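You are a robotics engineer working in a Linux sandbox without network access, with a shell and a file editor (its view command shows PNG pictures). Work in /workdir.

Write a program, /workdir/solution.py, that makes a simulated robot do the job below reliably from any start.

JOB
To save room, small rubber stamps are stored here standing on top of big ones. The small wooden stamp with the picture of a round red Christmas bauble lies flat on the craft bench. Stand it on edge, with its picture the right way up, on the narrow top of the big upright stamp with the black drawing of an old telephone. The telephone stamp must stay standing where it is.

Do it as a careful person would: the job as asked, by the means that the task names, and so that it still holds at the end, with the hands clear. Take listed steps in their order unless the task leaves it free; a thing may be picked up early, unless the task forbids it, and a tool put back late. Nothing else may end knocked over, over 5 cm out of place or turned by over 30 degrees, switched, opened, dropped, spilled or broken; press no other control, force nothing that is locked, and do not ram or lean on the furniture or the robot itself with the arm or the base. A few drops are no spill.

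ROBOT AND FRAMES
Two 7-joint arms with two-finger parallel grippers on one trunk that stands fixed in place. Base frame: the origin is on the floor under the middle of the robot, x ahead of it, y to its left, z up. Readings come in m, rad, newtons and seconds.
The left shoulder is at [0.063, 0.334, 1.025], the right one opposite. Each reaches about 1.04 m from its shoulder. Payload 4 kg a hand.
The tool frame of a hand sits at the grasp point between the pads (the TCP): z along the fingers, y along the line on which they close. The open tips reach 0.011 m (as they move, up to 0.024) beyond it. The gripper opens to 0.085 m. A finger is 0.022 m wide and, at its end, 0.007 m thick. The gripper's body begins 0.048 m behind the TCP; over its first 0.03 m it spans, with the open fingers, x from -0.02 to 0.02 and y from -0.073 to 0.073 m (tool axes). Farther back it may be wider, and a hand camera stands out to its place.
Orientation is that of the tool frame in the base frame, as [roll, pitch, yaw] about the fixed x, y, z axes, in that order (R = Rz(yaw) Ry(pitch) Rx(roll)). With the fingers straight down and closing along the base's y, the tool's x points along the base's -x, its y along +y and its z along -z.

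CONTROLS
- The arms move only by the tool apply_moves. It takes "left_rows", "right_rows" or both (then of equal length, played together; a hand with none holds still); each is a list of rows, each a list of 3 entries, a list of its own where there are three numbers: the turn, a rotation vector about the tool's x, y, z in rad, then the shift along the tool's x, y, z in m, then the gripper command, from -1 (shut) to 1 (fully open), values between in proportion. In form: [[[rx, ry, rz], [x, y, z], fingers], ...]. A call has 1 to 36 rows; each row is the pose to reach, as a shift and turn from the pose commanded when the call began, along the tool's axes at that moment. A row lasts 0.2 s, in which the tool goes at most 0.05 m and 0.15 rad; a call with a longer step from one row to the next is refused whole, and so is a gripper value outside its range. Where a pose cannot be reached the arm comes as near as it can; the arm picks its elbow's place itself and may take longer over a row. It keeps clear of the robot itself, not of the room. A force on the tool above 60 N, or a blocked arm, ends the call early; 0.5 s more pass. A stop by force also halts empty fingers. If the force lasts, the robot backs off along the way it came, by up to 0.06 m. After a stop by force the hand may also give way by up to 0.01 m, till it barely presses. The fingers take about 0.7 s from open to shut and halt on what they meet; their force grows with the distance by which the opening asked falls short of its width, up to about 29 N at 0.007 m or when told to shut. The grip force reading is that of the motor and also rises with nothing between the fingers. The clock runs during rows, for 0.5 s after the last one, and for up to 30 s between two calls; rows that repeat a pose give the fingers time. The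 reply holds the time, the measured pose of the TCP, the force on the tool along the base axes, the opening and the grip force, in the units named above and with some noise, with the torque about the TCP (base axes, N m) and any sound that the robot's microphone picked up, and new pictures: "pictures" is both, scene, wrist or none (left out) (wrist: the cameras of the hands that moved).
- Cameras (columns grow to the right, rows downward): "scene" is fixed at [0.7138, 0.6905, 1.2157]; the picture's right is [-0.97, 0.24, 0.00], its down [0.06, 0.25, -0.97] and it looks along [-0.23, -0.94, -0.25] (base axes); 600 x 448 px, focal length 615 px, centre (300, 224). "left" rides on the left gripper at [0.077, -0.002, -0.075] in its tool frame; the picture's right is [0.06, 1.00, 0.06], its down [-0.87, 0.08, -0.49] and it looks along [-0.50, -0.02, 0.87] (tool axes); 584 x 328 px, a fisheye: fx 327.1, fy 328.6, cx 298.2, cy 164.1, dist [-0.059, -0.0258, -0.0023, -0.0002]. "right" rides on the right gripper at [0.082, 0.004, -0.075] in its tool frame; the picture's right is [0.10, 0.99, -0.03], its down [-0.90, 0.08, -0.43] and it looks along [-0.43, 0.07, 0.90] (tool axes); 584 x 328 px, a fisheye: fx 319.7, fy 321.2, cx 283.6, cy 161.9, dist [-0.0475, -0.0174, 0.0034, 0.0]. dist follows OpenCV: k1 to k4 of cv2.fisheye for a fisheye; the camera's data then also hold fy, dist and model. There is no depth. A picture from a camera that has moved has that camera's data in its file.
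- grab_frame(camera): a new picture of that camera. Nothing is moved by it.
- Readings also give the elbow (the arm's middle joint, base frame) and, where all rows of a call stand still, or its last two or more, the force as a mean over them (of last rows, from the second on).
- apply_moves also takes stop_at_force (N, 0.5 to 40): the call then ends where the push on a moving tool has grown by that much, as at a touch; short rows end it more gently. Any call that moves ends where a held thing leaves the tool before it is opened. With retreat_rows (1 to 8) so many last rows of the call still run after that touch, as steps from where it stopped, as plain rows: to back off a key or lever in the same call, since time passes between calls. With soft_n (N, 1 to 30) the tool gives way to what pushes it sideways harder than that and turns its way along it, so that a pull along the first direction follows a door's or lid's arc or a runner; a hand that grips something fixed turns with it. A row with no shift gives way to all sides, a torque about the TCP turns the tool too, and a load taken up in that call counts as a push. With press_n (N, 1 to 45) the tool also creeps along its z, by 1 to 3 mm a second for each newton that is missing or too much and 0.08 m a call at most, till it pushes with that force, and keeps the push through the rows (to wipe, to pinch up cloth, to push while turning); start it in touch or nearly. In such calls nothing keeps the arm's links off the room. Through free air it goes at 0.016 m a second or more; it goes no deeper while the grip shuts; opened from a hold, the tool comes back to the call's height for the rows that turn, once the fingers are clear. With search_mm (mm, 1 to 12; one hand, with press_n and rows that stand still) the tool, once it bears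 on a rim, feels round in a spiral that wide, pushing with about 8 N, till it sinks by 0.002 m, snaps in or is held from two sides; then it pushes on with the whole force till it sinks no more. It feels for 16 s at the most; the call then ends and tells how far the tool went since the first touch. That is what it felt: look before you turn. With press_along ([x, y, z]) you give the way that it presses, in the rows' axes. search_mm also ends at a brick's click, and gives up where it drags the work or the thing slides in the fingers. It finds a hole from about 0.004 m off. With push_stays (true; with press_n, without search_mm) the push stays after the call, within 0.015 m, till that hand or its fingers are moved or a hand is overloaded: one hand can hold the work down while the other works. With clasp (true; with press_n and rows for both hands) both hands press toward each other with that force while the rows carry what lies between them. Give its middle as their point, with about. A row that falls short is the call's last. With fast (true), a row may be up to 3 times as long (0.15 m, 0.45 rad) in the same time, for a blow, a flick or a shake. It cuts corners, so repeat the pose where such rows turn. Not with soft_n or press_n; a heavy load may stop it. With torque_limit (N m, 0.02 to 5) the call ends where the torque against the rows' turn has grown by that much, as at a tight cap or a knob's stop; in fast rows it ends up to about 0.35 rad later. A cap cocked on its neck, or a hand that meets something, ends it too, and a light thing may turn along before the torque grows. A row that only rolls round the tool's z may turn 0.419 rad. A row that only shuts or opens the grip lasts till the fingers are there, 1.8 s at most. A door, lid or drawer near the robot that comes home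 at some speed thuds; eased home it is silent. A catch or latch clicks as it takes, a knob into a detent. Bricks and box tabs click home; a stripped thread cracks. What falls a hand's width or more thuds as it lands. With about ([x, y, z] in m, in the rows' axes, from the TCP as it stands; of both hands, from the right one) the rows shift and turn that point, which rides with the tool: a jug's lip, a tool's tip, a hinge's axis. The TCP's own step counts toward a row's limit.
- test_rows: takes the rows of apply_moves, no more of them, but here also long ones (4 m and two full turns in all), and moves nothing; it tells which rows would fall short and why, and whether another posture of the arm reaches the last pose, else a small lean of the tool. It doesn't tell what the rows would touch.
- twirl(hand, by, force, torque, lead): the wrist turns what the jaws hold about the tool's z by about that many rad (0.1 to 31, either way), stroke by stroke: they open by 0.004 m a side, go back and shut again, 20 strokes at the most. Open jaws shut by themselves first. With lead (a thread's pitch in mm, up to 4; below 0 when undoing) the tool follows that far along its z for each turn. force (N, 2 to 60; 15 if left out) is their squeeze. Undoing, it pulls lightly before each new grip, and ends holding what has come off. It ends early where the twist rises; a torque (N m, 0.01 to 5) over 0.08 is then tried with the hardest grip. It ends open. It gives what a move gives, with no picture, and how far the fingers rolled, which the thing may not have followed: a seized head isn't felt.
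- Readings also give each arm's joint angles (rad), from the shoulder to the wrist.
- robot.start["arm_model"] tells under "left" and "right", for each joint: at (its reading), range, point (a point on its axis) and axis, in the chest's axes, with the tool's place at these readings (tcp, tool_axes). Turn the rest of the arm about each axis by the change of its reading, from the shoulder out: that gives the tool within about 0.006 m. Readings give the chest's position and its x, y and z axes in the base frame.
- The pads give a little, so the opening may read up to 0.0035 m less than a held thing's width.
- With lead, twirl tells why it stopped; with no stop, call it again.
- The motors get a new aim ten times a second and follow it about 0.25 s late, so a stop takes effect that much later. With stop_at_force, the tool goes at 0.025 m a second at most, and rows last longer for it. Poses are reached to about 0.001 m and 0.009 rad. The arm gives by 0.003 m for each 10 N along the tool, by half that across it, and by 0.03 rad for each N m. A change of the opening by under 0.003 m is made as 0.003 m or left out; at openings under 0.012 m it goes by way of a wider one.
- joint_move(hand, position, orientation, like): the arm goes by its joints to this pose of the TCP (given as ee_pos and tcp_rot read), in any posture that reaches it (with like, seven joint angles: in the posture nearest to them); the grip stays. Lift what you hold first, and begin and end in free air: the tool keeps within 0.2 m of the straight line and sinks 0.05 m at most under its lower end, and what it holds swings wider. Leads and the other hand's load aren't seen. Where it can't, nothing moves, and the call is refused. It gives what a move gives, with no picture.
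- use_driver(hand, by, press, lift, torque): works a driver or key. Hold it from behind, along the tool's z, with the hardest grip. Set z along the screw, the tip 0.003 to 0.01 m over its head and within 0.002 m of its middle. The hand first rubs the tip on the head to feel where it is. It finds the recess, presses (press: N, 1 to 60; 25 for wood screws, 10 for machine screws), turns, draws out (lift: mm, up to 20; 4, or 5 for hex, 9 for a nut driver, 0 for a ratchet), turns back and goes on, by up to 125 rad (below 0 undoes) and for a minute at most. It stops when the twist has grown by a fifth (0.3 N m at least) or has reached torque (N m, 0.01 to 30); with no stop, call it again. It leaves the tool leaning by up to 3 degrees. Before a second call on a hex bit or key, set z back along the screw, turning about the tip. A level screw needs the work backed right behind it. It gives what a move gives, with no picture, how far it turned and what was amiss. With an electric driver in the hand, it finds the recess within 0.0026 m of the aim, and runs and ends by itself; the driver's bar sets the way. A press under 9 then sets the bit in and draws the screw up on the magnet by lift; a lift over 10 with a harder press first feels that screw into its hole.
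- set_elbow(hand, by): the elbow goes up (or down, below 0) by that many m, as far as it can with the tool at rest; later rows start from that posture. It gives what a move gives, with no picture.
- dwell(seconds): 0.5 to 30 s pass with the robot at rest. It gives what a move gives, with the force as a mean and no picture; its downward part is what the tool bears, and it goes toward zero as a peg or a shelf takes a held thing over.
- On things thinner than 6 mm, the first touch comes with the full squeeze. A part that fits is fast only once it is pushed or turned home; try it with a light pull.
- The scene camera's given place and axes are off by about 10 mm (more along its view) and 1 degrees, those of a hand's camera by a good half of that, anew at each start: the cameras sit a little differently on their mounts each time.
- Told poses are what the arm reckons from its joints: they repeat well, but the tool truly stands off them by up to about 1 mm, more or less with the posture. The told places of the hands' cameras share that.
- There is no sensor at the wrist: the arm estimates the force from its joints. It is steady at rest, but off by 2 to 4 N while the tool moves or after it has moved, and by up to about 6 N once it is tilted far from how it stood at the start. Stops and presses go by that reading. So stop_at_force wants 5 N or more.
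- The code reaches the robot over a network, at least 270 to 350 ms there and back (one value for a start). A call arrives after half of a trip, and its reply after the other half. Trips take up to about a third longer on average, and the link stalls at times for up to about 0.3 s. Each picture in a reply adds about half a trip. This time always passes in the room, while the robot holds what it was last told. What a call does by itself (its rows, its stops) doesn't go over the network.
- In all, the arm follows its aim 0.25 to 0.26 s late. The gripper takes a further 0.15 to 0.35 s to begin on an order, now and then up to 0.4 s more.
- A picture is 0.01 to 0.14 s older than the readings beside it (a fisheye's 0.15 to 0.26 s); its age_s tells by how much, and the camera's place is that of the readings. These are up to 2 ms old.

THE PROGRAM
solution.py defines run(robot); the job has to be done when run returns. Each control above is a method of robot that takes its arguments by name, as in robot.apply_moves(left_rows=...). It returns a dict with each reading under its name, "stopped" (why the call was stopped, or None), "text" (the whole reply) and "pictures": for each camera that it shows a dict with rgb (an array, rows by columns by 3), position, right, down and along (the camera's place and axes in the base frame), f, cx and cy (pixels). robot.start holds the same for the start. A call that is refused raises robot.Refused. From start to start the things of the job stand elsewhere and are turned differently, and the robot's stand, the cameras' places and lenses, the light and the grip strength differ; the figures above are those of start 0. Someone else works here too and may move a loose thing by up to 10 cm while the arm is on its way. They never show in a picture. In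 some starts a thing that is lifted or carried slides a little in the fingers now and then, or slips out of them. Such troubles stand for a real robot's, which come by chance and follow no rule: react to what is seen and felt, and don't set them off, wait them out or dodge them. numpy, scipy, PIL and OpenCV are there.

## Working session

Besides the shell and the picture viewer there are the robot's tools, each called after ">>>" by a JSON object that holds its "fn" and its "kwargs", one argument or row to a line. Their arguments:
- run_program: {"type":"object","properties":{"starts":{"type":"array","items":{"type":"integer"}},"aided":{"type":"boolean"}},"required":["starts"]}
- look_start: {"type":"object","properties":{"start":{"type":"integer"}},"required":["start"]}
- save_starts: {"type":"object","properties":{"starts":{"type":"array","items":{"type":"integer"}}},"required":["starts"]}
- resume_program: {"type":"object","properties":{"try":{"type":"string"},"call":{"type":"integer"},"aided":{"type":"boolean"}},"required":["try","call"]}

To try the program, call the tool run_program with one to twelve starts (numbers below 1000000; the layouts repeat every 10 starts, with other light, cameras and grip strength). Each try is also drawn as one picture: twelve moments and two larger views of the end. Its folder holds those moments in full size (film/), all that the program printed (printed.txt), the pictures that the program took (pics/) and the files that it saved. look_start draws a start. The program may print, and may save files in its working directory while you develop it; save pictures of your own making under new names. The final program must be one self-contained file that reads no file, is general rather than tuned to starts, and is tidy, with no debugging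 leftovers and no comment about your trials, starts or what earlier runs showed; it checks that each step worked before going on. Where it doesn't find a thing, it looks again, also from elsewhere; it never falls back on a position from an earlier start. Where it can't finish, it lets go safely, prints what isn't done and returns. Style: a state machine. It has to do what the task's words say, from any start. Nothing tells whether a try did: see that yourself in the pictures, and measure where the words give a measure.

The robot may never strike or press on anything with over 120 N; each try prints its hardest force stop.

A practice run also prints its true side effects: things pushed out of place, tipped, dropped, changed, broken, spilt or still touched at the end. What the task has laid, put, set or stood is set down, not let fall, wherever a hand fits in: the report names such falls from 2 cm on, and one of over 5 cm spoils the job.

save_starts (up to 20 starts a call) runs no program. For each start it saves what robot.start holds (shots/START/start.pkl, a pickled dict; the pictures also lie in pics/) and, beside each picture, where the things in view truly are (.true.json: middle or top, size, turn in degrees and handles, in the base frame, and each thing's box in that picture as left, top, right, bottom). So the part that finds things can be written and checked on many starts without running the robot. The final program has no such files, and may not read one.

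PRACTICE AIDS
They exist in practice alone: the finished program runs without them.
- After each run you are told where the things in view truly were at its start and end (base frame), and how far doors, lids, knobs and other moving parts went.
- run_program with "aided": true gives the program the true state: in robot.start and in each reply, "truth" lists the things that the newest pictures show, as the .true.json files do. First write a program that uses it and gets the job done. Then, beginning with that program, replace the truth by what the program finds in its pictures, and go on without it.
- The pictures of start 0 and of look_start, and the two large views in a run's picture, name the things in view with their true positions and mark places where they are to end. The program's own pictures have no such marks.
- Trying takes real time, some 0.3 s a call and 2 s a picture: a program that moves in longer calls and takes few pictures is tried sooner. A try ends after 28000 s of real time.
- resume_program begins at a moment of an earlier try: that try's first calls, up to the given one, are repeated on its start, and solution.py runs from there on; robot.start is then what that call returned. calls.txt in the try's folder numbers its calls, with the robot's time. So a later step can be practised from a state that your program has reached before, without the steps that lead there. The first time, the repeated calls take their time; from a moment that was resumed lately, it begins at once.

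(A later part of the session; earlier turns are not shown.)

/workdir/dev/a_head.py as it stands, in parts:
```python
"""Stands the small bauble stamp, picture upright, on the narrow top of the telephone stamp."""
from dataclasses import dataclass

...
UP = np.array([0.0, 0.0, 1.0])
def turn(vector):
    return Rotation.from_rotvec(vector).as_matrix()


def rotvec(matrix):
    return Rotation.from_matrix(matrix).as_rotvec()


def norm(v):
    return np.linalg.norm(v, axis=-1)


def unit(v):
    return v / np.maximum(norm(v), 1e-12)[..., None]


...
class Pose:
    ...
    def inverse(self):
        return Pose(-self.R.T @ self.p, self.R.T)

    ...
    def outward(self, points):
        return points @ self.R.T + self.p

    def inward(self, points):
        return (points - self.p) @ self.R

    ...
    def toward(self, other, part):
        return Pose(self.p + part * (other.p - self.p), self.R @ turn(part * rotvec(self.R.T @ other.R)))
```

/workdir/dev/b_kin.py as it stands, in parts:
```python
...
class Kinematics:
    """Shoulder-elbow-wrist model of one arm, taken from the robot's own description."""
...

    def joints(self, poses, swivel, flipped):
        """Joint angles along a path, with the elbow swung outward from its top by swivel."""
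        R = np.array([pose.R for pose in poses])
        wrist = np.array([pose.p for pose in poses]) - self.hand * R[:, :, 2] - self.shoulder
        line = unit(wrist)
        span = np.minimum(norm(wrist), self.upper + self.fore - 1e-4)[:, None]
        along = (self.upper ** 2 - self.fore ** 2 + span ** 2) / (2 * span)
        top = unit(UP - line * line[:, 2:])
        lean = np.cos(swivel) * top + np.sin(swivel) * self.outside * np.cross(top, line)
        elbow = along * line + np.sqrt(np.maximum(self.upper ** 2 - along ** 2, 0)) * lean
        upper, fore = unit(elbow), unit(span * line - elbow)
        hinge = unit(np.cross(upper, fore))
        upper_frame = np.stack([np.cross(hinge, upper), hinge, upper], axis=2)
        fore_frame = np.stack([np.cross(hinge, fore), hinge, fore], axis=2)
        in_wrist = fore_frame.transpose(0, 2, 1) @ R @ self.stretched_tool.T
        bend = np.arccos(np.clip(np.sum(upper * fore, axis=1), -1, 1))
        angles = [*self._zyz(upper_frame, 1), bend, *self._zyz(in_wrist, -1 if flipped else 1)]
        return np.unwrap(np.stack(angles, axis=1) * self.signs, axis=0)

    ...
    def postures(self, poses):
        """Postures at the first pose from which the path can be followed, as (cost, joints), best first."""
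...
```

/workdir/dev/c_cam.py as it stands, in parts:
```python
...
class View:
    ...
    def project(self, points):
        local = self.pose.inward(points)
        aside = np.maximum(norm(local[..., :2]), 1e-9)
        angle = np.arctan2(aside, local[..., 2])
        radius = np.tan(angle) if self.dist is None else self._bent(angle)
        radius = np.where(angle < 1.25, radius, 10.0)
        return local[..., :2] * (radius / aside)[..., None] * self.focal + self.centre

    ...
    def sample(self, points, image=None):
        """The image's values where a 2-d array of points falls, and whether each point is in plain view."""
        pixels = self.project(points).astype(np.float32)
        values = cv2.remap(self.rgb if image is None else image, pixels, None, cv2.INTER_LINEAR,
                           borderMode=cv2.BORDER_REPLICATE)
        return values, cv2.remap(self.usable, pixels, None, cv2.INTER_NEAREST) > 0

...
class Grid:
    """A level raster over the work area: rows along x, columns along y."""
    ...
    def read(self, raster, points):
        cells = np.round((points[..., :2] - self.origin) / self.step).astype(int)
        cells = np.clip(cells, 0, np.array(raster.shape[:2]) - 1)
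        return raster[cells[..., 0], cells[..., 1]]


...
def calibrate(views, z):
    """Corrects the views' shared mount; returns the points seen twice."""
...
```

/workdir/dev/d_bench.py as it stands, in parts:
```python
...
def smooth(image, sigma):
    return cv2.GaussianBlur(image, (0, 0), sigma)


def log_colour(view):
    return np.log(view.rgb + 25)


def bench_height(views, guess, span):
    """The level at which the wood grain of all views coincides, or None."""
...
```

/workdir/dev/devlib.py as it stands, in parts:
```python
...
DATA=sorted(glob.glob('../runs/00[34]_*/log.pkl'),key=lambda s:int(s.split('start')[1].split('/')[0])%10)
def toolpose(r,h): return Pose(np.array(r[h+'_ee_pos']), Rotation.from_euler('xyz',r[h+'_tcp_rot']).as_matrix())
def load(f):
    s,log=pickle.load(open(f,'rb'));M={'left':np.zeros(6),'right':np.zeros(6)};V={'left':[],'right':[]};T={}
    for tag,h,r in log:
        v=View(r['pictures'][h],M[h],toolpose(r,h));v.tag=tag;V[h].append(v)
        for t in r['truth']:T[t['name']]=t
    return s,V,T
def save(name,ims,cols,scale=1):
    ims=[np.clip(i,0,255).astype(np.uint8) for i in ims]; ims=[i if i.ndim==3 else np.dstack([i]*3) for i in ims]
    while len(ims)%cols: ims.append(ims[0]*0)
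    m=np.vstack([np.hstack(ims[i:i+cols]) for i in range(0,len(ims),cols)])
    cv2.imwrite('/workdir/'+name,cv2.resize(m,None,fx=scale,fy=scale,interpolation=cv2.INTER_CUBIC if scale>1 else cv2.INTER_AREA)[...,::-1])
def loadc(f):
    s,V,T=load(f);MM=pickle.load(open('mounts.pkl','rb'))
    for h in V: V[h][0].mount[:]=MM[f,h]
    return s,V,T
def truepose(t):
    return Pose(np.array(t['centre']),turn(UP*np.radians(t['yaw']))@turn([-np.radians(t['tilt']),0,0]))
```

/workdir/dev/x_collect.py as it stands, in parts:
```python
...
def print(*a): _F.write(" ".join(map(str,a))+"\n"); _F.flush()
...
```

View /workdir/m1.png

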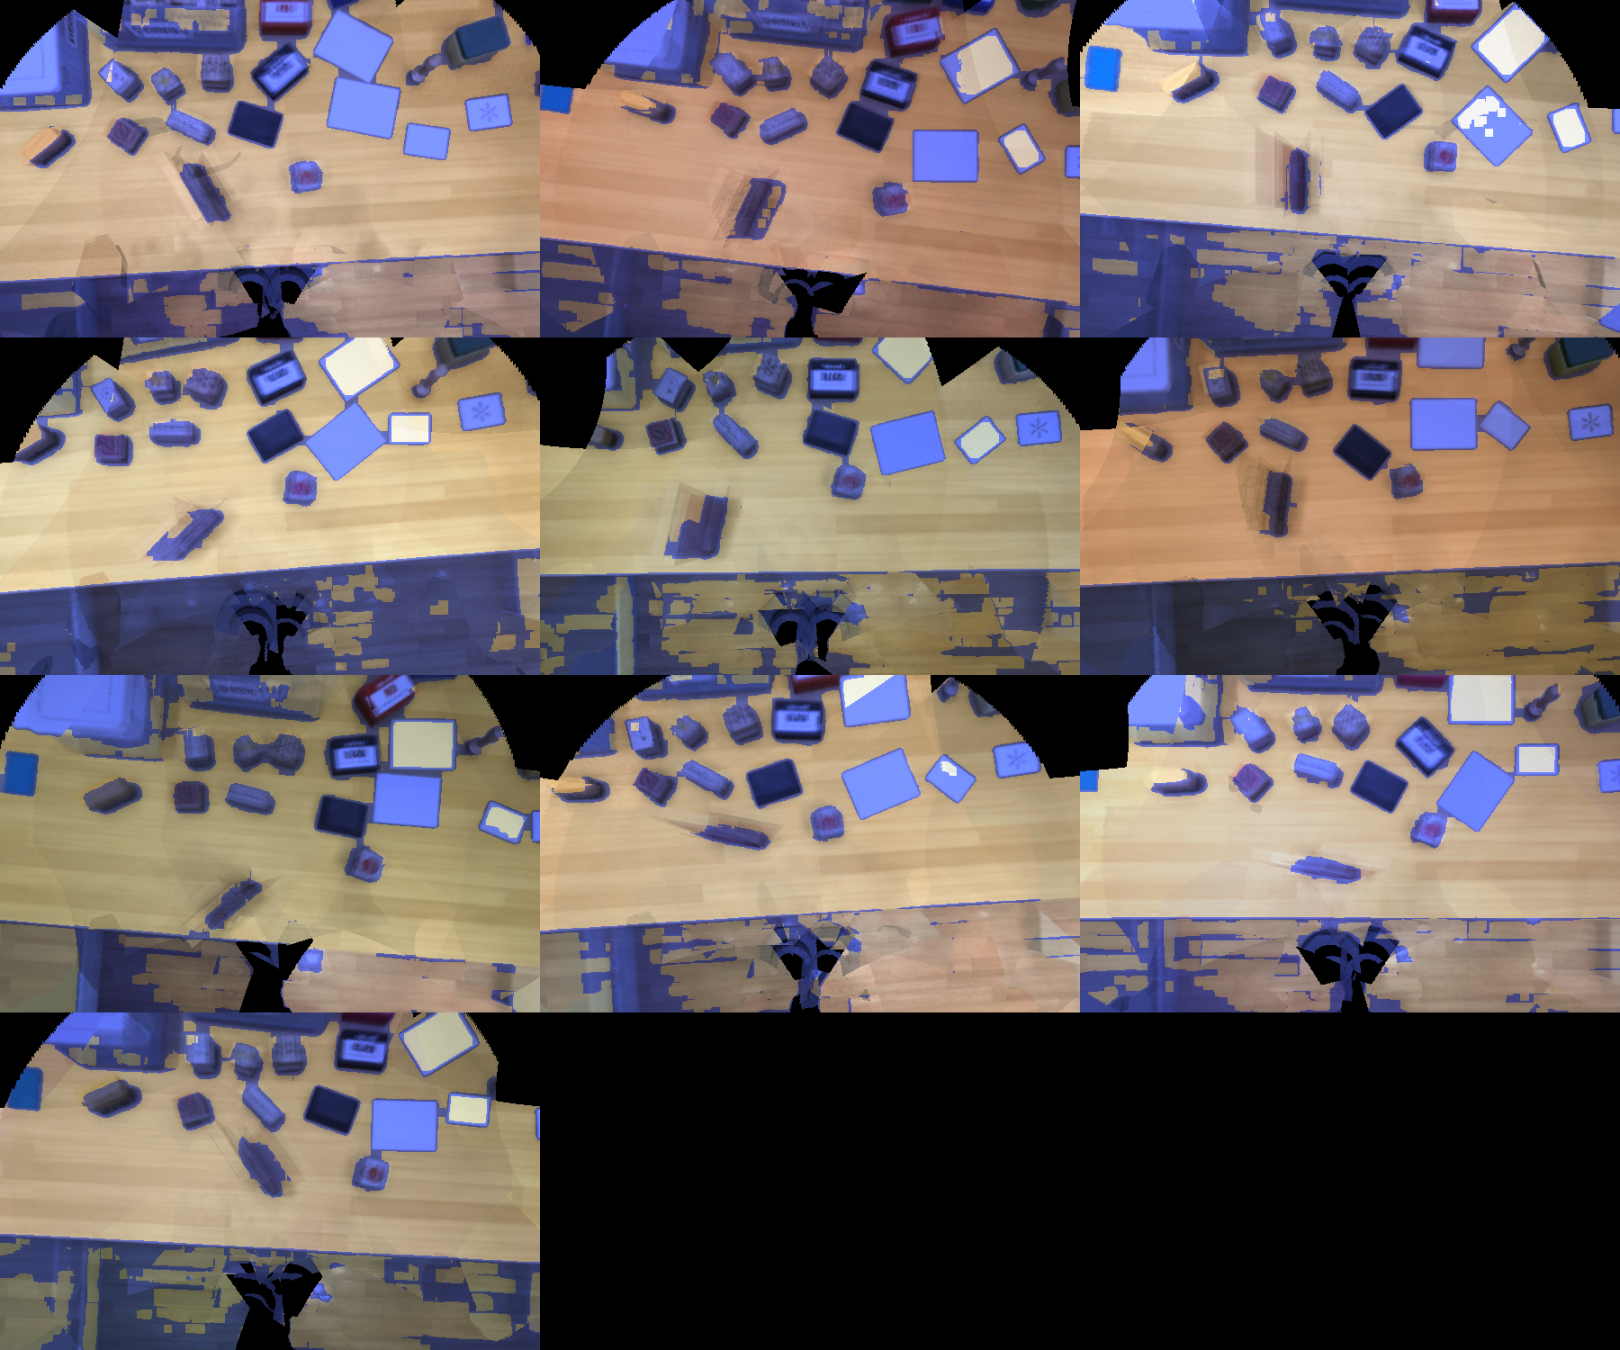

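```bash
cd /workdir/dev; cat > e_block.py <<'EOF'
from d_bench import *  #DEV


# ---------------------------------------------------------------------------------------------
# Stamps: x to the picture's right, z to its top, y from the picture to the rubber die
# ---------------------------------------------------------------------------------------------

DIE_DEPTH = 0.005
CORNERS = np.array([(x, y, z) for x in (-1, 1) for y in (-1, 1) for z in (-1, 1)], float)


@dataclass
class Stamp:
    half: np.ndarray
    die: tuple
    pose: Pose = None
    score: float = 0.0

    def at(self, pose):
        return replace(self, pose=pose)

    def boxes(self):
        """Middle and half size of the wooden block and of the die."""
        return [(np.zeros(3), self.half),
                (np.array([0, self.half[1] + DIE_DEPTH / 2, 0]),
                 np.array([self.half[0] * self.die[0], DIE_DEPTH / 2, self.half[2] * self.die[1]]))]

    def corners(self):
        return np.vstack([middle + CORNERS * half for middle, half in self.boxes()])

    def rest_height(self, R):
        """Height of the middle over the lowest corner."""
        return -(self.corners() @ R[2]).min()

    def hides(self, eye, points, grow=-0.0003):
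        """Whether the stamp lies between the eye and each point."""
        start = self.pose.inward(points)
        way = self.pose.inward(eye) - start + 1e-12
        hidden = np.zeros(points.shape[:-1], bool)
        for middle, half in self.boxes():
            a, b = (middle - half - grow - start) / way, (middle + half + grow - start) / way
            hidden |= np.maximum(np.minimum(a, b).max(axis=-1), 0) < np.minimum(np.maximum(a, b).min(axis=-1), 1)
        return hidden

    def distance(self, points):
        low, high = self.corners().min(axis=0), self.corners().max(axis=0)
        local = self.pose.inward(points)
        return norm(local - np.clip(local, low, high))

    def edge_pieces(self, like):
        """Points along short pieces of all edges (pieces, 5, 3), cut up as for the stamp like."""
        pieces = []
        for (middle, half), (_, like_half) in zip(self.boxes(), like.boxes()):
            for axis in range(3):
                count = int(like_half[axis] / 0.005 + 0.3)
                for corner in CORNERS[CORNERS[:, axis] > 0]:
                    line = np.tile(corner, (5 * count, 1))
                    line[:, axis] = np.linspace(-1, 1, 5 * count + 2)[1:-1]
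                    pieces.append((middle + line * half).reshape(count, 5, 3))
        return self.pose.outward(np.concatenate(pieces))


TELEPHONE = Stamp(np.array([0.0635, 0.0095, 0.043]), (0.84, 0.88))
BAUBLE = Stamp(np.array([0.026, 0.0095, 0.028]), (0.8, 0.85))


def on_level(pose, step):
    """The pose shifted along the base's x, y and z and turned about the vertical."""
    return Pose(pose.p + step[:3], turn(UP * step[3]) @ pose.R)


def edge_profiles(view, vary, spread, others):
    """For each visible piece of edge: nearby image edges (offsets, strengths) and its offset per parameter."""
    stamp = vary(np.zeros(len(spread)))
    points = stamp.edge_pieces(stamp)
    visible = view.sample(points)[1] & ~stamp.hides(view.pose.p, points)
    for other in others:
        visible &= ~other.hides(view.pose.p, points, 0.003)
    pixels = view.project(points)
    run = pixels[:, -1] - pixels[:, 0]
    keep = visible.all(axis=1) & (norm(run) > 2.5)
    if not keep.any():
        return None
    pixels, normal = pixels[keep], unit(run[keep])[:, ::-1] * (1, -1)
    offsets = np.arange(-PROFILE, PROFILE + 0.1, 0.5)
    across = (pixels[:, :, None] + offsets[:, None] * normal[:, None, None]).reshape(-1, len(offsets), 2)
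    colour = cv2.remap(smooth(log_colour(view), 0.6), across.astype(np.float32), None, cv2.INTER_LINEAR,
                       borderMode=cv2.BORDER_REPLICATE).reshape(len(pixels), 5, -1, 3).mean(axis=1)
    change = 2 * ndimage.gaussian_filter1d(colour, 1.2, axis=1, order=1)
    change = norm(2 * change - change.mean(axis=2, keepdims=True))
    before, here, after = change[:, :-2], change[:, 1:-1], change[:, 2:]
    strength = ((here > before) & (here >= after)) * here ** 2 / (here ** 2 + 0.045 ** 2)
    where = offsets[1:-1] + 0.25 * np.clip((after - before) / np.maximum(2 * here - before - after, 1e-6), -1, 1)
    strongest = np.argsort(-strength, axis=1)[:, :8]
    moved = [view.project(vary(step).edge_pieces(stamp)[keep, 2]) - pixels[:, 2] for step in 0.1 * np.diag(spread)]
    return (np.take_along_axis(where, strongest, 1), np.take_along_axis(strength, strongest, 1),
            10 * np.einsum("pnk,nk->np", moved, normal))


PROFILE = 18


def fit_edges(views, vary, spread, others=()):
    """The stamp vary(x), with x of the order of spread, whose edges best lie on edges of the pictures."""
    spread = np.array(spread)
    found = [p for p in (edge_profiles(view, vary, spread, others) for view in views) if p is not None]
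    if not found:
        return replace(vary(0 * spread), score=0.0)
    where, strength, slope = (np.concatenate(part) for part in zip(*found))
    offsets, pieces = np.arange(-PROFILE, PROFILE, 0.2), np.arange(len(where))
    chance = np.random.default_rng(0)
    best = np.zeros((1, len(spread)))
    for width, scatter in ((2.0, 1.0), (1.5, 0.4), (1.1, 0.2), (0.8, 0.1), (0.8, 0.04), (0.8, 0.02)):
        near = (strength[..., None] * np.exp(-0.5 * ((offsets - where[..., None]) / width) ** 2)).max(axis=1)
        near -= near.mean(axis=1, keepdims=True)
        tries = best[np.arange(900) % len(best)] + scatter * chance.standard_normal((900, len(spread)))
        tries[:len(best)] = best
        cells = np.clip(np.round((tries @ slope.T + PROFILE) / 0.2).astype(int), 0, len(offsets) - 1)
        scores = near[pieces, cells].sum(axis=1) - 0.25 * np.sum(tries ** 2, axis=1)
        best = tries[np.argsort(-scores)[:12]]
    return replace(vary(best[0] * spread), score=scores.max() / (len(pieces) + 15))


def fit_telephone(views, stamp, spread, others=()):
    """Refines the big stamp: x, y, yaw, then optionally its top's height, its length, thickness and height."""
    def vary(x):
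        x = np.append(x, np.zeros(7 - len(x)))
        return replace(stamp, half=stamp.half + x[4:], pose=on_level(stamp.pose, np.array([*x[:2], x[3] - x[6], x[2]])))
    return fit_edges(views, vary, spread, others)


def redness(rgb):
    return np.log((rgb[..., 0] + 8) / (rgb[..., 1] + 8))


def face_points(stamp, y, part, count=40):
    x, z = np.meshgrid(*[np.linspace(-part, part, count)] * 2)
    return np.dstack([x * stamp.half[0], np.full_like(x, y), z * stamp.half[2]])


def telephone_look(views, stamp):
    """Share of the views of its two large faces that show red rubber behind and a black drawing in front."""
    votes = []
    for view in views:
        facing = unit(stamp.pose.inward(view.pose.p))[1]
        y = stamp.half[1] + DIE_DEPTH if facing > 0 else -stamp.half[1]
        colour, seen = view.sample(stamp.pose.outward(face_points(stamp, y, 0.72)))
        if abs(facing) < 0.25 or seen.mean() < 0.5:
            continue
        red = np.mean(redness(colour[seen]) > np.median(redness(view.rgb[view.usable > 0])) + 0.15)
        grey = np.log(colour.mean(axis=2) + 10)
        lines = np.mean(cv2.morphologyEx(grey, cv2.MORPH_BLACKHAT, np.ones((7, 7)))[seen] > 0.2)
        votes.append(red > 0.7 if facing > 0 else red < 0.6 and lines > 0.1)
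    return np.mean(votes) if votes else 0.5


def find_telephone(views, z):
    """Looks for the long narrow top at its height over the bench and tests the best places in full."""
    grid = Grid(0.002)
    points = grid.points(z + 2 * TELEPHONE.half[2])
    edges, looks = [], 0
    for view in views:
        colour, seen = view.sample(points, smooth(log_colour(view), 1.0))
        seen &= unit(view.pose.p - points)[..., 2] > 0.35
        along_x, along_y = np.gradient(colour, axis=(0, 1))
        doubled = np.sum((along_x + 1j * along_y) ** 2, axis=2)
        edges.append((seen * np.abs(doubled) / (np.abs(doubled) + 0.05 ** 2), np.angle(doubled)))
        looks = looks + seen
    yaws, scores = np.radians(np.arange(0, 180, 5)), []
    cells = (np.moveaxis(np.indices((75, 75)), 0, -1) - 37) * grid.step
    for yaw in yaws:
        along, across = np.abs(np.moveaxis(cells @ turn(UP * yaw)[:2, :2], -1, 0))
        sides = np.exp(-0.5 * ((across - TELEPHONE.half[1]) / 0.0025) ** 2) * (along < TELEPHONE.half[0])
        lined = sum(weight * np.maximum(-np.cos(angle - 2 * yaw), 0) ** 6 for weight, angle in edges)
        scores.append(cv2.filter2D((lined / (looks + 1.5)).astype(np.float32), -1, sides))
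    peak, turned = np.max(scores, axis=0), np.argmax(scores, axis=0)
    peaks = np.argwhere((peak == ndimage.maximum_filter(peak, 9)) & (looks > 0))
    found = []
    for r, c in sorted(peaks, key=lambda cell: -peak[tuple(cell)])[:8]:
        for yaw in yaws[turned[r, c]] + np.array([0, np.pi]):
            pose = Pose(np.append(grid.xy[r, c], z + TELEPHONE.half[2]), turn(UP * yaw))
            stamp = fit_telephone(views, TELEPHONE.at(pose), [0.008, 0.008, 0.06, 0.002])
            if stamp.score > 0.1:
                stamp = fit_telephone(views, stamp, [0.003, 0.003, 0.02, 0.002])
                found.append(replace(stamp, score=stamp.score * (0.3 + 0.7 * telephone_look(views, stamp))))
    print("tel", sorted([(round(float(s.score), 2), s.pose.p[:2].round(3).tolist()) for s in found])[::-1][:5])  #DEV
    return max((s for s in found if s.score > 0.15), key=lambda s: s.score, default=None)
EOF
sed -i 's/^from dataclasses import dataclass$/from dataclasses import dataclass, replace/' a_head.py
cat >> devlib.py <<'EOF'
def woodpose(t): return truepose(t)@Pose(np.array([0,-.0025,0]),np.eye(3))
def perr(st,t):
    d=woodpose(t).inverse()@st.pose; return f'err {np.round(d.p*1000,1)} {np.round(np.degrees(rotvec(d.R)),1)} size {np.round(st.half*2000,1)} score {st.score:.2f}'
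def overlay(v,stamps,k=2,crop=None):
    im=cv2.resize(v.rgb.astype(np.uint8),None,fx=k,fy=k,interpolation=cv2.INTER_CUBIC)
    for st in stamps:
        P=st.edge_pieces(st)[:,::2];P=P[~st.hides(v.pose.p,P)]
        for p in (v.project(P)+.5)*k-.5: cv2.circle(im,tuple(np.round(p).astype(int).tolist()),0 if k<2 else 1,(0,255,0),-1)
    if crop:
        c=(v.project(stamps[0].pose.p)+.5)*k;im=cv2.getRectSubPix(im,(crop,crop),tuple(np.round(c)))
    return im
EOF
cat > t4.py <<'EOF'
from devlib import *
from e_block import *
ims=[]
for f in DATA:
  s,V,T=load(f);z0=T['bauble stamp']['foot_top_z'][0]
  for h in V:
    t=time.time();vs=V[h];calibrate(vs[:3],.86);z=bench_height(vs[:3],.85,.1)
    st=find_telephone(vs[:3],z)
    if st is None: print('NONE',f,h);continue
    a=perr(st,T['telephone stamp'])
    calibrate(vs[:6],z);z=bench_height(vs[:6],z,.02)
    st=fit_telephone(vs[:6],st,[.004,.004,.03,.003]);st=fit_telephone(vs[:6],st,[.001,.001,.01,.001,.0015,.0005,.0015])
    print(f[12:19],h[0],a[:40],'|',perr(st,T['telephone stamp']),'%.1f'%(time.time()-t))
    if h=='left': ims+=[overlay(v,[st],1.5,360) for v in (vs[3],vs[5])]
save('m1.png',ims[:10],5)
EOF
python3 t4.py | grep -v ^bench
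```

```text
tel [(0.44, [0.718, 0.128]), (0.18, [0.962, 0.152]), (0.17, [0.542, 0.451]), (0.14, [0.543, 0.449]), (0.11, [0.972, 0.024])]
start0/ l err [-2.5 -1.  -2. ] [ 0.   0.  -0.5] si | err [-0.4 -0.5 -0.6] [ 0.   0.  -0.5] size [126.4  18.5  86.3] score 0.48 5.5
tel [(0.51, [0.716, 0.133]), (0.5, [0.716, 0.133]), (0.17, [0.959, 0.14]), (0.09, [0.717, 0.132]), (0.09, [0.717, 0.132])]
start0/ r err [-0.7  4.5 -5.1] [ 0.   0.  -0.4] si | err [-0.7 -0.3 -0.3] [ 0.   0.  -0.5] size [126.3  18.6  83.6] score 0.54 5.6
tel [(0.33, [0.686, 0.121]), (0.26, [0.686, 0.122]), (0.24, [0.681, 0.124]), (0.23, [0.686, 0.122]), (0.15, [1.007, -0.153])]
start1/ l err [-0.1 -0.5  0.6] [0.  0.  0.4] size  | err [-0.1 -1.1  1.5] [0.  0.  0.4] size [126.7  18.7  83.8] score 0.54 5.9
tel [(0.55, [0.685, 0.125]), (0.55, [0.685, 0.125]), (0.16, [0.966, 0.015]), (0.15, [0.964, 0.001]), (0.12, [0.997, -0.002])]
start1/ r err [-2.1  2.  -4. ] [0.  0.  0.7] size  | err [ 0.3 -0.5  0.7] [0.  0.  0.4] size [126.2  18.4  83.8] score 0.54 6.0
tel [(0.5, [0.745, 0.113]), (0.27, [0.636, 0.306]), (0.26, [0.638, 0.324]), (0.25, [0.64, 0.347]), (0.21, [0.639, 0.345])]
start2/ l err [ 0.5 -1.   0.8] [0.  0.  0.3] size  | err [-0.   0.9 -0.6] [0.  0.  0.3] size [126.7  18.4  85.2] score 0.53 5.7
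tel [(0.39, [0.747, 0.112]), (0.38, [0.747, 0.112]), (0.16, [1.035, -0.007]), (0.15, [1.014, 0.001]), (0.11, [0.748, 0.112])]
start2/ r err [-2.1 -0.9 -0.8] [ 0.   0.  -1.5] si | err [ 0.6  0.5 -1.2] [0.  0.  0.1] size [126.5  18.5  86. ] score 0.48 6.2
tel [(0.35, [0.708, 0.156]), (0.24, [0.709, 0.156]), (0.09, [0.644, -0.321]), (0.05, [0.642, -0.293]), (0.05, [0.64, -0.266])]
start3/ l err [ 0.1 -1.2 -3.3] [ 0.   0.  -0.4] si | err [ 0.4 -0.2 -1. ] [ 0.   0.  -0.3] size [126.7  18.6  84.2] score 0.55 6.2
tel [(0.16, [0.71, 0.158]), (0.15, [0.71, 0.157]), (0.1, [0.71, 0.157]), (0.1, [0.71, 0.157]), (0.09, [0.609, 0.204])]
start3/ r err [ 0.5  1.2 -1.7] [ 0.   0.  -0.3] si | err [ 1.  -1.2  0.2] [ 0.   0.  -0.2] size [126.   18.4  83.8] score 0.55 6.4
tel [(0.5, [0.724, 0.213]), (0.19, [1.016, 0.022]), (0.15, [0.611, 0.411]), (0.13, [0.605, 0.417]), (0.11, [0.723, 0.213])]
start4/ l err [2.5 1.9 1. ] [0.  0.  0.3] size [12 | err [ 0.7  1.3 -0.8] [0.  0.  0.2] size [126.   18.8  84.6] score 0.52 5.7
tel [(0.44, [0.729, 0.213]), (0.44, [0.729, 0.213]), (0.24, [1.037, -0.034]), (0.15, [0.729, 0.213]), (0.15, [0.729, 0.212])]
start4/ r err [-2.5  0.7  0.6] [ 0.   0.  -0.1] si | err [-0.8 -0.  -2.4] [0.  0.  0.1] size [127.4  18.5  87.4] score 0.43 5.6
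tel [(0.32, [0.774, 0.149]), (0.12, [1.024, -0.004]), (0.07, [0.771, 0.152]), (0.05, [1.07, -0.094]), (0.05, [1.067, -0.093])]
start5/ l err [-0.5  0.7 -3.4] [0.  0.  0.3] size  | err [ 0.1 -0.9 -1.3] [0. 0. 0.] size [126.9  18.6  84.4] score 0.53 5.7
tel [(0.49, [0.772, 0.151]), (0.49, [0.772, 0.151]), (0.28, [1.023, -0.037]), (0.25, [1.021, -0.072]), (0.13, [1.037, 0.112])]
start5/ r err [-2.7  2.2 -4.3] [ 0.   0.  -0.1] si | err [-0.1 -0.7  0.2] [ 0.   0.  -0.1] size [126.8  18.4  83.9] score 0.52 6.0
tel [(0.3, [0.637, 0.077]), (0.3, [0.637, 0.077]), (0.22, [0.637, 0.078]), (0.18, [0.647, 0.073]), (0.07, [0.53, 0.516])]
start6/ l err [-0.1 -0.1  0. ] [0.  0.  0.6] size  | err [-0.2 -0.3  1.8] [0.  0.  0.3] size [126.9  18.7  83.6] score 0.47 5.6
tel [(0.54, [0.635, 0.078]), (0.53, [0.635, 0.078]), (0.23, [0.634, 0.078]), (0.23, [0.634, 0.078]), (0.06, [1.007, 0.042])]
start6/ r err [-2.  -1.6 -2.8] [0.  0.  0.7] size  | err [-0.4 -0.7  1.1] [0.  0.  0.4] size [126.4  18.5  83.7] score 0.57 5.2
tel [(0.47, [0.789, 0.163]), (0.46, [0.789, 0.163]), (0.12, [1.02, -0.019]), (0.12, [0.789, 0.163]), (0.11, [1.017, 0.051])]
start7/ l err [ 2.7 -1.3  0.6] [0.  0.  0.2] size  | err [ 0.8 -0.6  0.4] [0.  0.  0.2] size [126.6  19.   85. ] score 0.43 5.2
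tel [(0.31, [0.785, 0.161]), (0.22, [0.785, 0.162]), (0.19, [0.784, 0.155]), (0.12, [0.777, 0.148]), (0.04, [1.006, -0.011])]
start7/ r err [-0.1  2.6 -3.2] [0.  0.  0.2] size  | err [ 0.1 -0.5 -1.8] [ 0.   0.  -0.1] size [126.8  18.5  85.3] score 0.49 5.3
tel [(0.47, [0.716, 0.048]), (0.44, [0.716, 0.048]), (0.43, [0.716, 0.048]), (0.1, [0.716, 0.048]), (0.09, [0.716, 0.048])]
start18 l err [-1.4  0.1 -1.4] [ 0.   0.  -0.5] si | err [ 0.7  1.6 -1.4] [0.  0.  0.1] size [126.8  18.9  87.2] score 0.45 5.7
tel [(0.37, [0.716, 0.05]), (0.37, [0.716, 0.05]), (0.35, [0.716, 0.05]), (0.32, [0.716, 0.048]), (0.24, [0.716, 0.05])]
start18 r err [ 0.6  0.4 -5.7] [ 0.   0.  -0.1] si | err [-1.4  0.1 -1.9] [ 0.   0.  -0.2] size [126.6  18.7  86.3] score 0.53 5.6
tel [(0.43, [0.799, 0.018]), (0.43, [0.799, 0.018]), (0.19, [0.63, 0.336]), (0.14, [0.63, 0.345]), (0.13, [0.624, 0.228])]
start9/ l err [-1.2 -1.2 -3.4] [0.  0.  0.3] size  | err [-0.1  0.4 -2.4] [0.  0.  0.3] size [126.4  18.8  86.5] score 0.44 5.2
tel [(0.58, [0.798, 0.021]), (0.58, [0.797, 0.021]), (0.14, [1.014, -0.015]), (0.13, [1.012, -0.003]), (0.13, [1.011, -0.014])]
start9/ r err [-0.8  2.1 -3.3] [0.  0.  0.6] size  | err [-1.3 -0.1  0.5] [0.  0.  0.3] size [125.7  18.8  83. ] score 0.41 5.5
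```

View /workdir/m1.png

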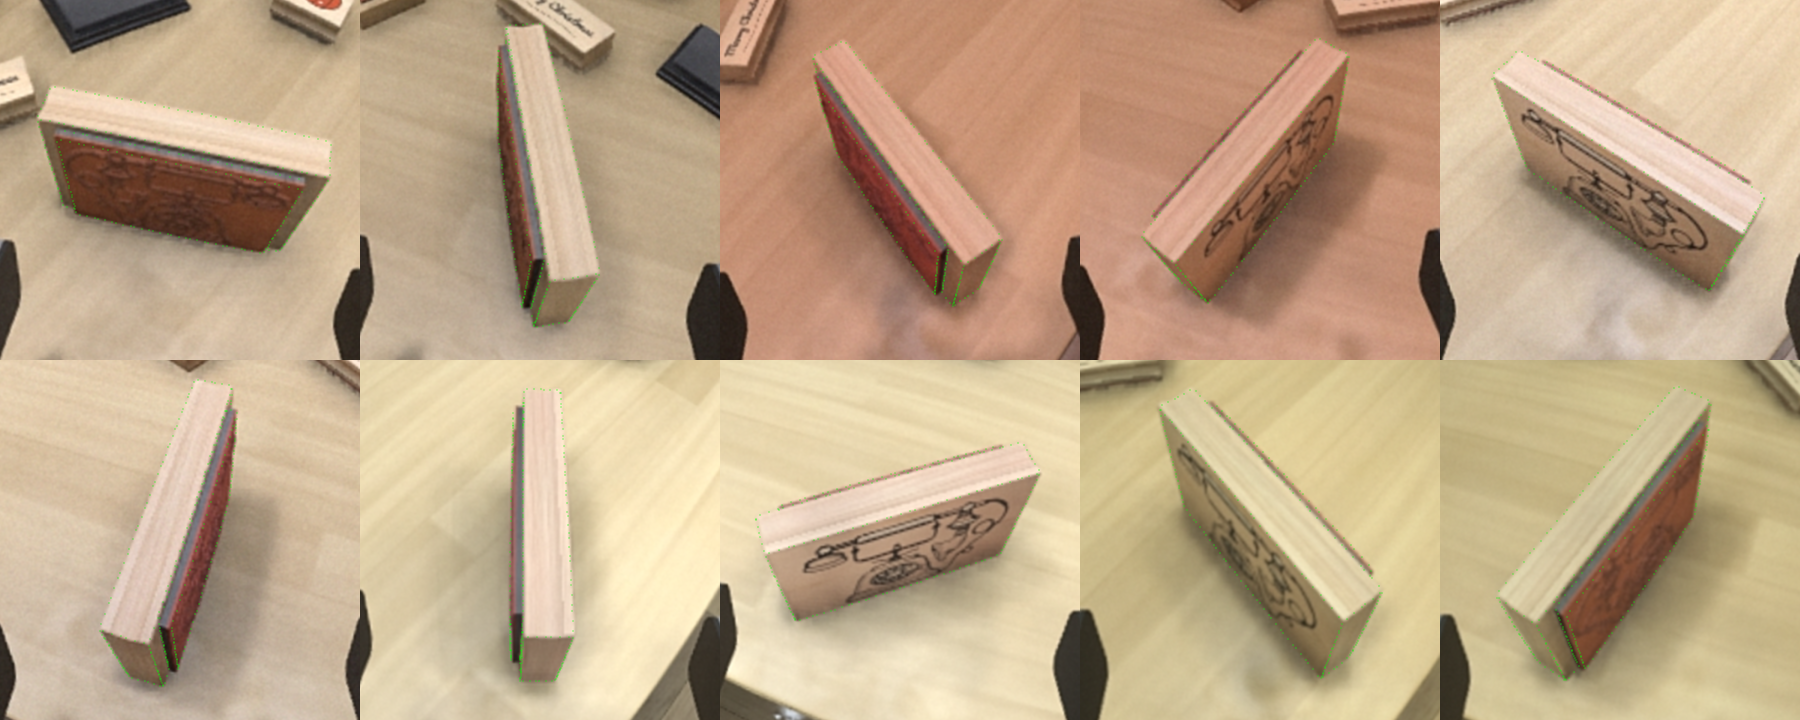

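```bash
cd /workdir/dev; cat > t5.py <<'EOF'
from devlib import *
from e_block import *
acc={1:[],-1:[]};S={1:[],-1:[]}
Z,X=np.meshgrid(np.arange(.05,-.05,-.0002),np.arange(-.07,.07,.0002),indexing='ij')
for f in DATA:
  s,V,T=loadc(f)
  for h in V:
    vs=V[h][:6];st=fit_telephone(vs,TELEPHONE.at(woodpose(T['telephone stamp'])),[.001,.001,.01,.001])
    for v in vs:
        facing=unit(st.pose.inward(v.pose.p))[1];sg=int(np.sign(facing));y=.0145 if sg>0 else -.0095
        if abs(facing)>.5: acc[sg].append(v.sample(st.pose.outward(np.dstack([X,X*0+y,Z])))[0])
        colour, seen = v.sample(st.pose.outward(face_points(st, y, 0.72)))
        top,s2=v.sample(st.pose.outward(np.array([[(x,0,.043) for x in np.linspace(-.05,.05,20)]])))
        if abs(facing)>.25 and seen.mean()>.5:
            grey = np.log(colour.mean(axis=2) + 10)
            S[sg].append([abs(facing),np.median(redness(colour[seen]))-np.median(redness(top)),np.median(grey)-np.median(np.log(top.mean(2)+10)),np.mean(cv2.morphologyEx(grey, cv2.MORPH_BLACKHAT, np.ones((7, 7)))[seen] > 0.2),np.median(np.log(top[...,0]/top[...,2])),np.median(top)/np.median(v.rgb[v.usable>0])])
for k in S: print(k,len(S[k]));print(np.percentile(S[k],[0,5,50,95,100],axis=0))
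ims=[np.mean(acc[k],0) for k in acc]
for im in ims: im[::25,::3]=im[::3,::25]=(0,0,255)
save('m1.png',ims,2)
EOF
python3 t5.py
```

```text
1 24
[[ 0.2975  0.3182 -1.1704  0.0028  0.      1.0698]
 [ 0.3031  0.3536 -1.1069  0.0044  0.0855  1.0776]
 [ 0.4517  0.4374 -0.8959  0.0378  0.1877  1.2423]
 [ 0.7119  0.6536 -0.8373  0.0924  0.2873  1.378 ]
 [ 0.7286  0.6688 -0.8226  0.1062  0.5437  1.4658]]
-1 25
[[ 0.258   0.0523 -0.801   0.0887  0.148   1.0907]
 [ 0.2758  0.0583 -0.7675  0.15    0.1908  1.1004]
 [ 0.4262  0.1189 -0.6501  0.2994  0.2999  1.2618]
 [ 0.6902  0.1404 -0.3658  0.3871  0.526   1.411 ]
 [ 0.7747  0.1459 -0.3548  0.3944  0.5384  1.4632]]
```

View /workdir/m1.png

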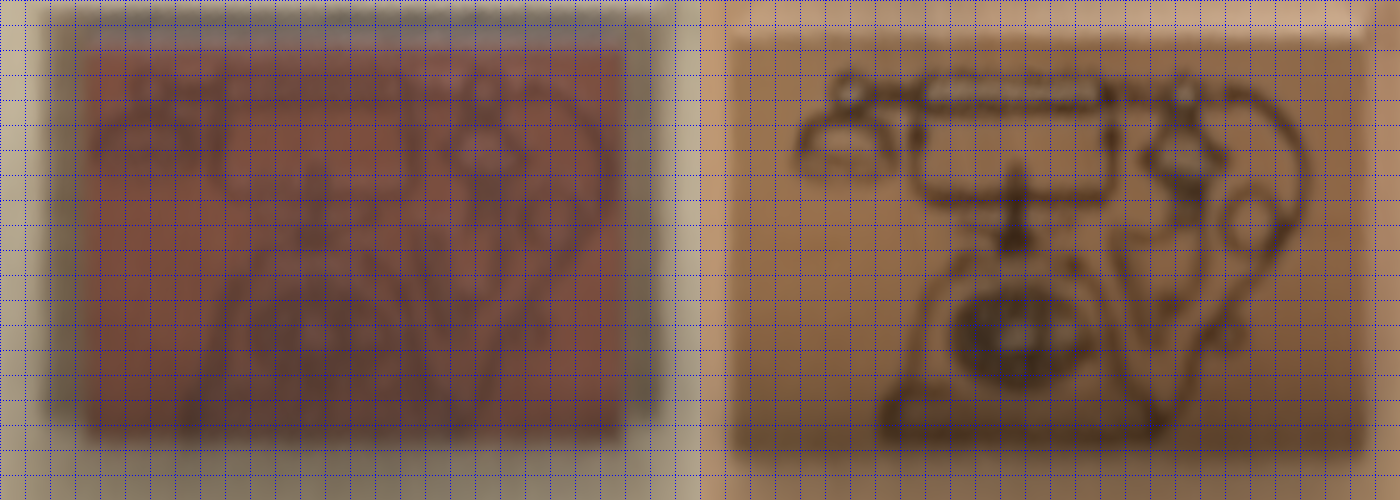

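```bash
cd /workdir/dev; python3 - <<'EOF'
s=open('b_kin.py').read()
i=s.index('    def joints(self')
s=s[:i]+'''    def postures(self, pose):
        """Joint angles for the pose, with the elbow at several places near its top and the wrist either way."""
        wrist = pose.p - self.hand * pose.R[:, 2] - self.shoulder
        line, span = unit(wrist), min(norm(wrist), self.reach)
        along = (self.upper ** 2 - self.fore ** 2 + span ** 2) / (2 * span)
        top = unit(UP - line * line[2])
        found = []
        for swivel in np.radians([-60, -40, -20, 0, 20, 40, 60]):
            lean = np.cos(swivel) * top + np.sin(swivel) * np.cross(top, line)
            elbow = along * line + np.sqrt(self.upper ** 2 - along ** 2) * lean
            upper, fore = unit(elbow), unit(span * line - elbow)
            hinge = unit(np.cross(upper, fore))
            shoulder = self._zyz(np.column_stack([np.cross(hinge, upper), hinge, upper]), 1)
            in_wrist = np.array([np.cross(hinge, fore), hinge, fore]) @ pose.R @ self.stretched_tool.T
            found += [[*shoulder, np.arccos(upper @ fore), *self._zyz(in_wrist, sign)] for sign in (1, -1)]
        return np.array(found) * self.signs

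    @staticmethod
    def _zyz(M, sign):
        return (np.arctan2(sign * M[1, 2], sign * M[0, 2]), sign * np.arccos(np.clip(M[2, 2], -1, 1)),
                np.arctan2(sign * M[2, 1], -sign * M[2, 0]))

    def forward(self, q):
        """For each posture: TCP, tool axes, and the joints' places and axes."""
        R, p = np.tile(np.eye(3), (len(q), 1, 1)), np.tile(self.shoulder, (len(q), 1))
        places, axes = [], []
        for joint, length in enumerate((0, self.upper, 0, self.fore, 0, self.hand, 0)):
            axis, a, b = (1, 2, 0) if joint % 2 else (2, 0, 1)
            places.append(p)
            axes.append(R[:, :, axis] * self.signs[joint])
            angle = q[:, joint, None] * self.signs[joint]
            R[:, :, a], R[:, :, b] = (np.cos(angle) * R[:, :, a] + np.sin(angle) * R[:, :, b],
                                      np.cos(angle) * R[:, :, b] - np.sin(angle) * R[:, :, a])
            p = p + length * R[:, :, 2]
        return p, R, np.stack(places, axis=1), np.stack(axes, axis=1)

    def strain(self, postures, path):
        """How awkward the path is from each posture if the joints move as little as they can; inf if impossible."""
        q, worst = np.array(postures, float), np.zeros(len(postures))
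        for pose in path:
            before = q
            for _ in range(4):
                p, R, places, axes = self.forward(q)
                error = np.hstack([pose.p - p, 0.5 * np.cross(R.transpose(0, 2, 1), pose.R.T).sum(axis=1)])
                J = np.concatenate([np.cross(axes, p[:, None] - places), axes], axis=2)
                q = q + (J @ np.linalg.solve(J.transpose(0, 2, 1) @ J + 1e-4 * np.eye(6), error[..., None]))[..., 0]
            margin = np.delete(np.minimum(q - self.low, self.high - q), 3, axis=1).min(axis=1)
            jump = np.abs(q - before).max(axis=1)
            elbow = places[:, 3] - self.shoulder
            strain = (np.maximum(0.4 - margin, 0) + np.maximum(jump - 0.3, 0) + 3 * np.maximum(0.12 - elbow[:, 2], 0))
            strain[(margin < 0.08) | (jump > 0.8) | (norm(error) > 0.004) | (elbow[:, 2] < 0.03)] = np.inf
            worst = np.maximum(worst, strain)
        self.last = q  #DEV
        return worst
'''
open('b_kin.py','w').write(s)
s=open('e_block.py').read()
s=s.replace("(0.84, 0.88)","(0.846, 0.92)").replace("(0.8, 0.85)","(0.74, 0.87)")
i=s.index('def telephone_look');j=s.index('def find_telephone')
s=s[:i]+'''def telephone_look(views, stamp):
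    """Share of the views of its two large faces that show red rubber behind and a black drawing in front."""
    votes = []
    for view in views:
        facing = unit(stamp.pose.inward(view.pose.p))[1]
        x, z = np.meshgrid(*[np.linspace(-0.72, 0.72, 40)] * 2)
        y = 1 + DIE_DEPTH / stamp.half[1] if facing > 0 else -1
        face, seen = view.sample(stamp.pose.outward(np.dstack([x, 0 * x + y, z]) * stamp.half))
        top = view.sample(stamp.pose.outward(np.dstack([x, z / 2, 0 * x + 1]) * stamp.half))[0]
        if abs(facing) < 0.25 or seen.mean() < 0.5:
            continue
        red = np.median(redness(face[seen])) - np.median(redness(top)) > 0.23
        shaded = np.median(face[seen]) < 0.85 * np.median(top)
        strokes = cv2.morphologyEx(np.log(face.mean(axis=2) + 10), cv2.MORPH_BLACKHAT, np.ones((7, 7)))[seen] > 0.2
        votes.append(shaded and (red if facing > 0 else not red and strokes.mean() > 0.08))
    return np.mean(votes) if votes else 0.3


'''+s[j:]
i=s.index('def face_points');j=s.index('def telephone_look')
s=s[:i]+s[j:]
open('e_block.py','w').write(s)
EOF
cat > t6.py <<'EOF'
from devlib import *
for f in DATA[1:3]:
    s,log=pickle.load(open(f,'rb'));K=Kinematics(s,'right')
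    L=[r for t,h,r in log if h=='right']
    for a,b in zip(L,L[1:]):
        A,B=toolpose(a,'right'),toolpose(b,'right');t=time.time()
        st=K.strain([a['right_joint angles']],[A.toward(B,t) for t in np.linspace(0,1,12)])
        print(st,K.last[0].round(2),(K.last[0]-b['right_joint angles']).round(2),round(time.time()-t,3))
EOF
python3 t6.py; python3 t4.py | grep -v ^bench | paste - - | sed -E 's/, \[[-0-9., ]+\]//g; s/err \[[^|]*\|//'
```

```text
[inf] [ 0.22  0.68 -0.46  0.73  0.36  1.35 -3.33] [ 0.11 -0.09  0.42  0.02 -0.35 -0.07 -3.02] 0.013
[inf] [-0.52  0.73 -1.1   1.5  -0.06  0.51 -2.24] [ 0.05 -0.24  0.34  0.03 -0.72 -0.08 -2.62] 0.01
[inf] [-0.27  0.88 -0.91  1.51 -0.54  0.39 -1.65] [ 0.11 -0.29  0.47  0.03 -1.26 -0.03 -2.15] 0.011
[inf] [ 0.04  1.04 -1.54  1.26  1.46  1.23  2.39] [-0.24  0.34 -0.88  0.02  0.79  0.47  2.83] 0.01
[inf] [ 0.61  0.82 -0.73  1.52  1.75  1.25  1.14] [-0.8   0.04 -1.41 -0.01  0.81  0.75  2.91] 0.01
[inf] [-0.08  0.54  0.29  1.9   1.58 -1.04 -4.  ] [-0.56 -0.32 -0.98 -0.03  0.27  0.65 -3.05] 0.011
[inf] [ 0.98  1.24  1.94  1.72  1.44 -1.56  1.03] [-0.1   0.28  0.26 -0.03 -0.24 -0.35  3.13] 0.01
[inf] [ 1.54  1.33  1.76  1.89  1.83 -0.62  0.03] [ 0.01 -0.14 -0.2  -0.03  0.12  0.24  3.07] 0.01
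[inf] [ 0.22  0.68 -0.46  0.73  0.36  1.35 -3.32] [ 0.11 -0.09  0.42  0.02 -0.35 -0.07 -3.02] 0.01
[inf] [-0.52  0.74 -1.1   1.5  -0.06  0.51 -2.24] [ 0.05 -0.23  0.34  0.03 -0.71 -0.08 -2.62] 0.011
[inf] [-0.22  0.92 -0.84  1.37 -0.51  0.44 -1.71] [ 0.13 -0.29  0.54  0.03 -1.23 -0.04 -2.24] 0.01
[inf] [ 0.08  1.07 -1.51  1.05  1.45  1.26  2.53] [-0.19  0.27 -0.81  0.02  0.74  0.38  2.9 ] 0.01
[inf] [ 0.58  0.88 -0.7   1.36  1.73  1.21  1.24] [-0.66  0.06 -1.25 -0.01  0.82  0.64  2.93] 0.011
[inf] [0.73 0.66 0.18 1.63 1.36 0.76 1.07] [-0.35 -0.09 -0.59 -0.02  0.43  0.3   2.9 ] 0.01
[inf] [ 0.33  0.57  0.26  1.42 -0.27  0.56 -2.94] [ 0.5  -0.07  0.86  0.02 -0.94 -0.08 -2.46] 0.01
[inf] [-0.84  0.89 -1.04  1.62 -0.39  0.34 -1.75] [ 0.07 -0.26  0.36  0.03 -1.12 -0.06 -2.23] 0.01
tel [(0.42), (0.14), (0.11), (0.1), (0.05)]	start0/ l  err [-0.3 -0.6  0.3] [ 0.   0.  -0.4] size [126.3  18.4  83.7] score 0.50 5.4
tel [(0.53), (0.53), (0.08), (0.08), (0.06)]	start0/ r  err [-0.7 -0.3 -0.3] [ 0.   0.  -0.4] size [126.1  18.2  84.5] score 0.51 5.3
tel [(0.27), (0.2), (0.2), (0.15), (0.05)]	start1/ l  err [-0.2 -1.1  1.3] [0.  0.  0.4] size [126.6  18.6  84.6] score 0.54 5.2
tel [(0.53), (0.53), (0.09), (0.09), (0.06)]	start1/ r  err [ 0.3 -0.6  0.7] [0.  0.  0.3] size [126.2  18.4  84.1] score 0.53 5.5
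tel [(0.5), (0.21), (0.2), (0.2), (0.17)]	start2/ l  err [ 0.3  0.8 -0.8] [0.  0.  0.3] size [126.2  18.3  84.9] score 0.53 5.6
tel [(0.43), (0.42), (0.11), (0.11), (0.06)]	start2/ r  err [ 0.7  0.5 -0.5] [ 0.   0.  -0.1] size [126.   18.5  84. ] score 0.50 5.7
tel [(0.27), (0.19), (0.08), (0.05), (0.04)]	start3/ l  err [ 0.4 -0.2 -1.4] [ 0.   0.  -0.4] size [126.8  18.5  84.3] score 0.54 5.6
tel [(0.5), (0.49), (0.09), (0.09), (0.08)]	start3/ r  err [ 0.9 -1.2  0.1] [ 0.   0.  -0.4] size [126.5  18.3  83.5] score 0.54 5.6
tel [(0.5), (0.11), (0.1), (0.1), (0.07)]	start4/ l  err [ 0.9  1.1 -0.1] [0.  0.  0.3] size [125.8  18.6  83.8] score 0.49 5.6
tel [(0.51), (0.51), (0.15), (0.15), (0.08)]	start4/ r  err [-0.6 -0.1 -1.3] [0.  0.  0.3] size [126.7  18.9  85.2] score 0.47 5.3
tel [(0.25), (0.07), (0.05), (0.05), (0.04)]	start5/ l  err [ 0.2 -0.9 -1.5] [0. 0. 0.] size [127.1  18.4  83.9] score 0.52 5.4
tel [(0.49), (0.48), (0.16), (0.07), (0.07)]	start5/ r  err [-0.1 -0.6 -0.4] [ 0.   0.  -0.1] size [126.8  18.2  84. ] score 0.51 5.4
tel [(0.24), (0.24), (0.17), (0.14), (0.08)]	start6/ l  err [-0.3 -0.3  1. ] [0.  0.  0.2] size [126.8  18.6  84.5] score 0.48 5.4
tel [(0.52), (0.52), (0.17), (0.17), (0.07)]	start6/ r  err [-0.5 -0.7  0.7] [0.  0.  0.4] size [126.5  18.2  83.9] score 0.54 5.2
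tel [(0.48), (0.48), (0.11), (0.07), (0.05)]	start7/ l  err [ 1.2 -0.6  0.9] [0.  0.  0.2] size [127.   19.1  83.3] score 0.45 5.1
tel [(0.25), (0.18), (0.17), (0.1), (0.05)]	start7/ r  err [ 0.1 -0.5 -1.2] [ 0.  0. -0.] size [126.5  18.7  83.4] score 0.50 5.0
tel [(0.48), (0.46), (0.45), (0.1), (0.09)]	start18 l  err [ 0.9  1.4 -0.4] [ 0.  0. -0.] size [126.8  18.8  85.7] score 0.47 5.6
tel [(0.29), (0.29), (0.29), (0.25), (0.19)]	start18 r  err [-1.1  0.2 -1.6] [ 0.   0.  -0.1] size [126.7  18.8  85. ] score 0.53 5.7
tel [(0.49), (0.49), (0.15), (0.12), (0.11)]	start9/ l  err [ 0.   0.4 -1.4] [0.  0.  0.2] size [126.4  18.8  84.4] score 0.49 5.1
tel [(0.56), (0.56), (0.12), (0.11), (0.05)]	start9/ r  err [-1.5 -0.2  1.2] [0.  0.  0.1] size [125.3  19.1  81.8] score 0.42 5.2
```

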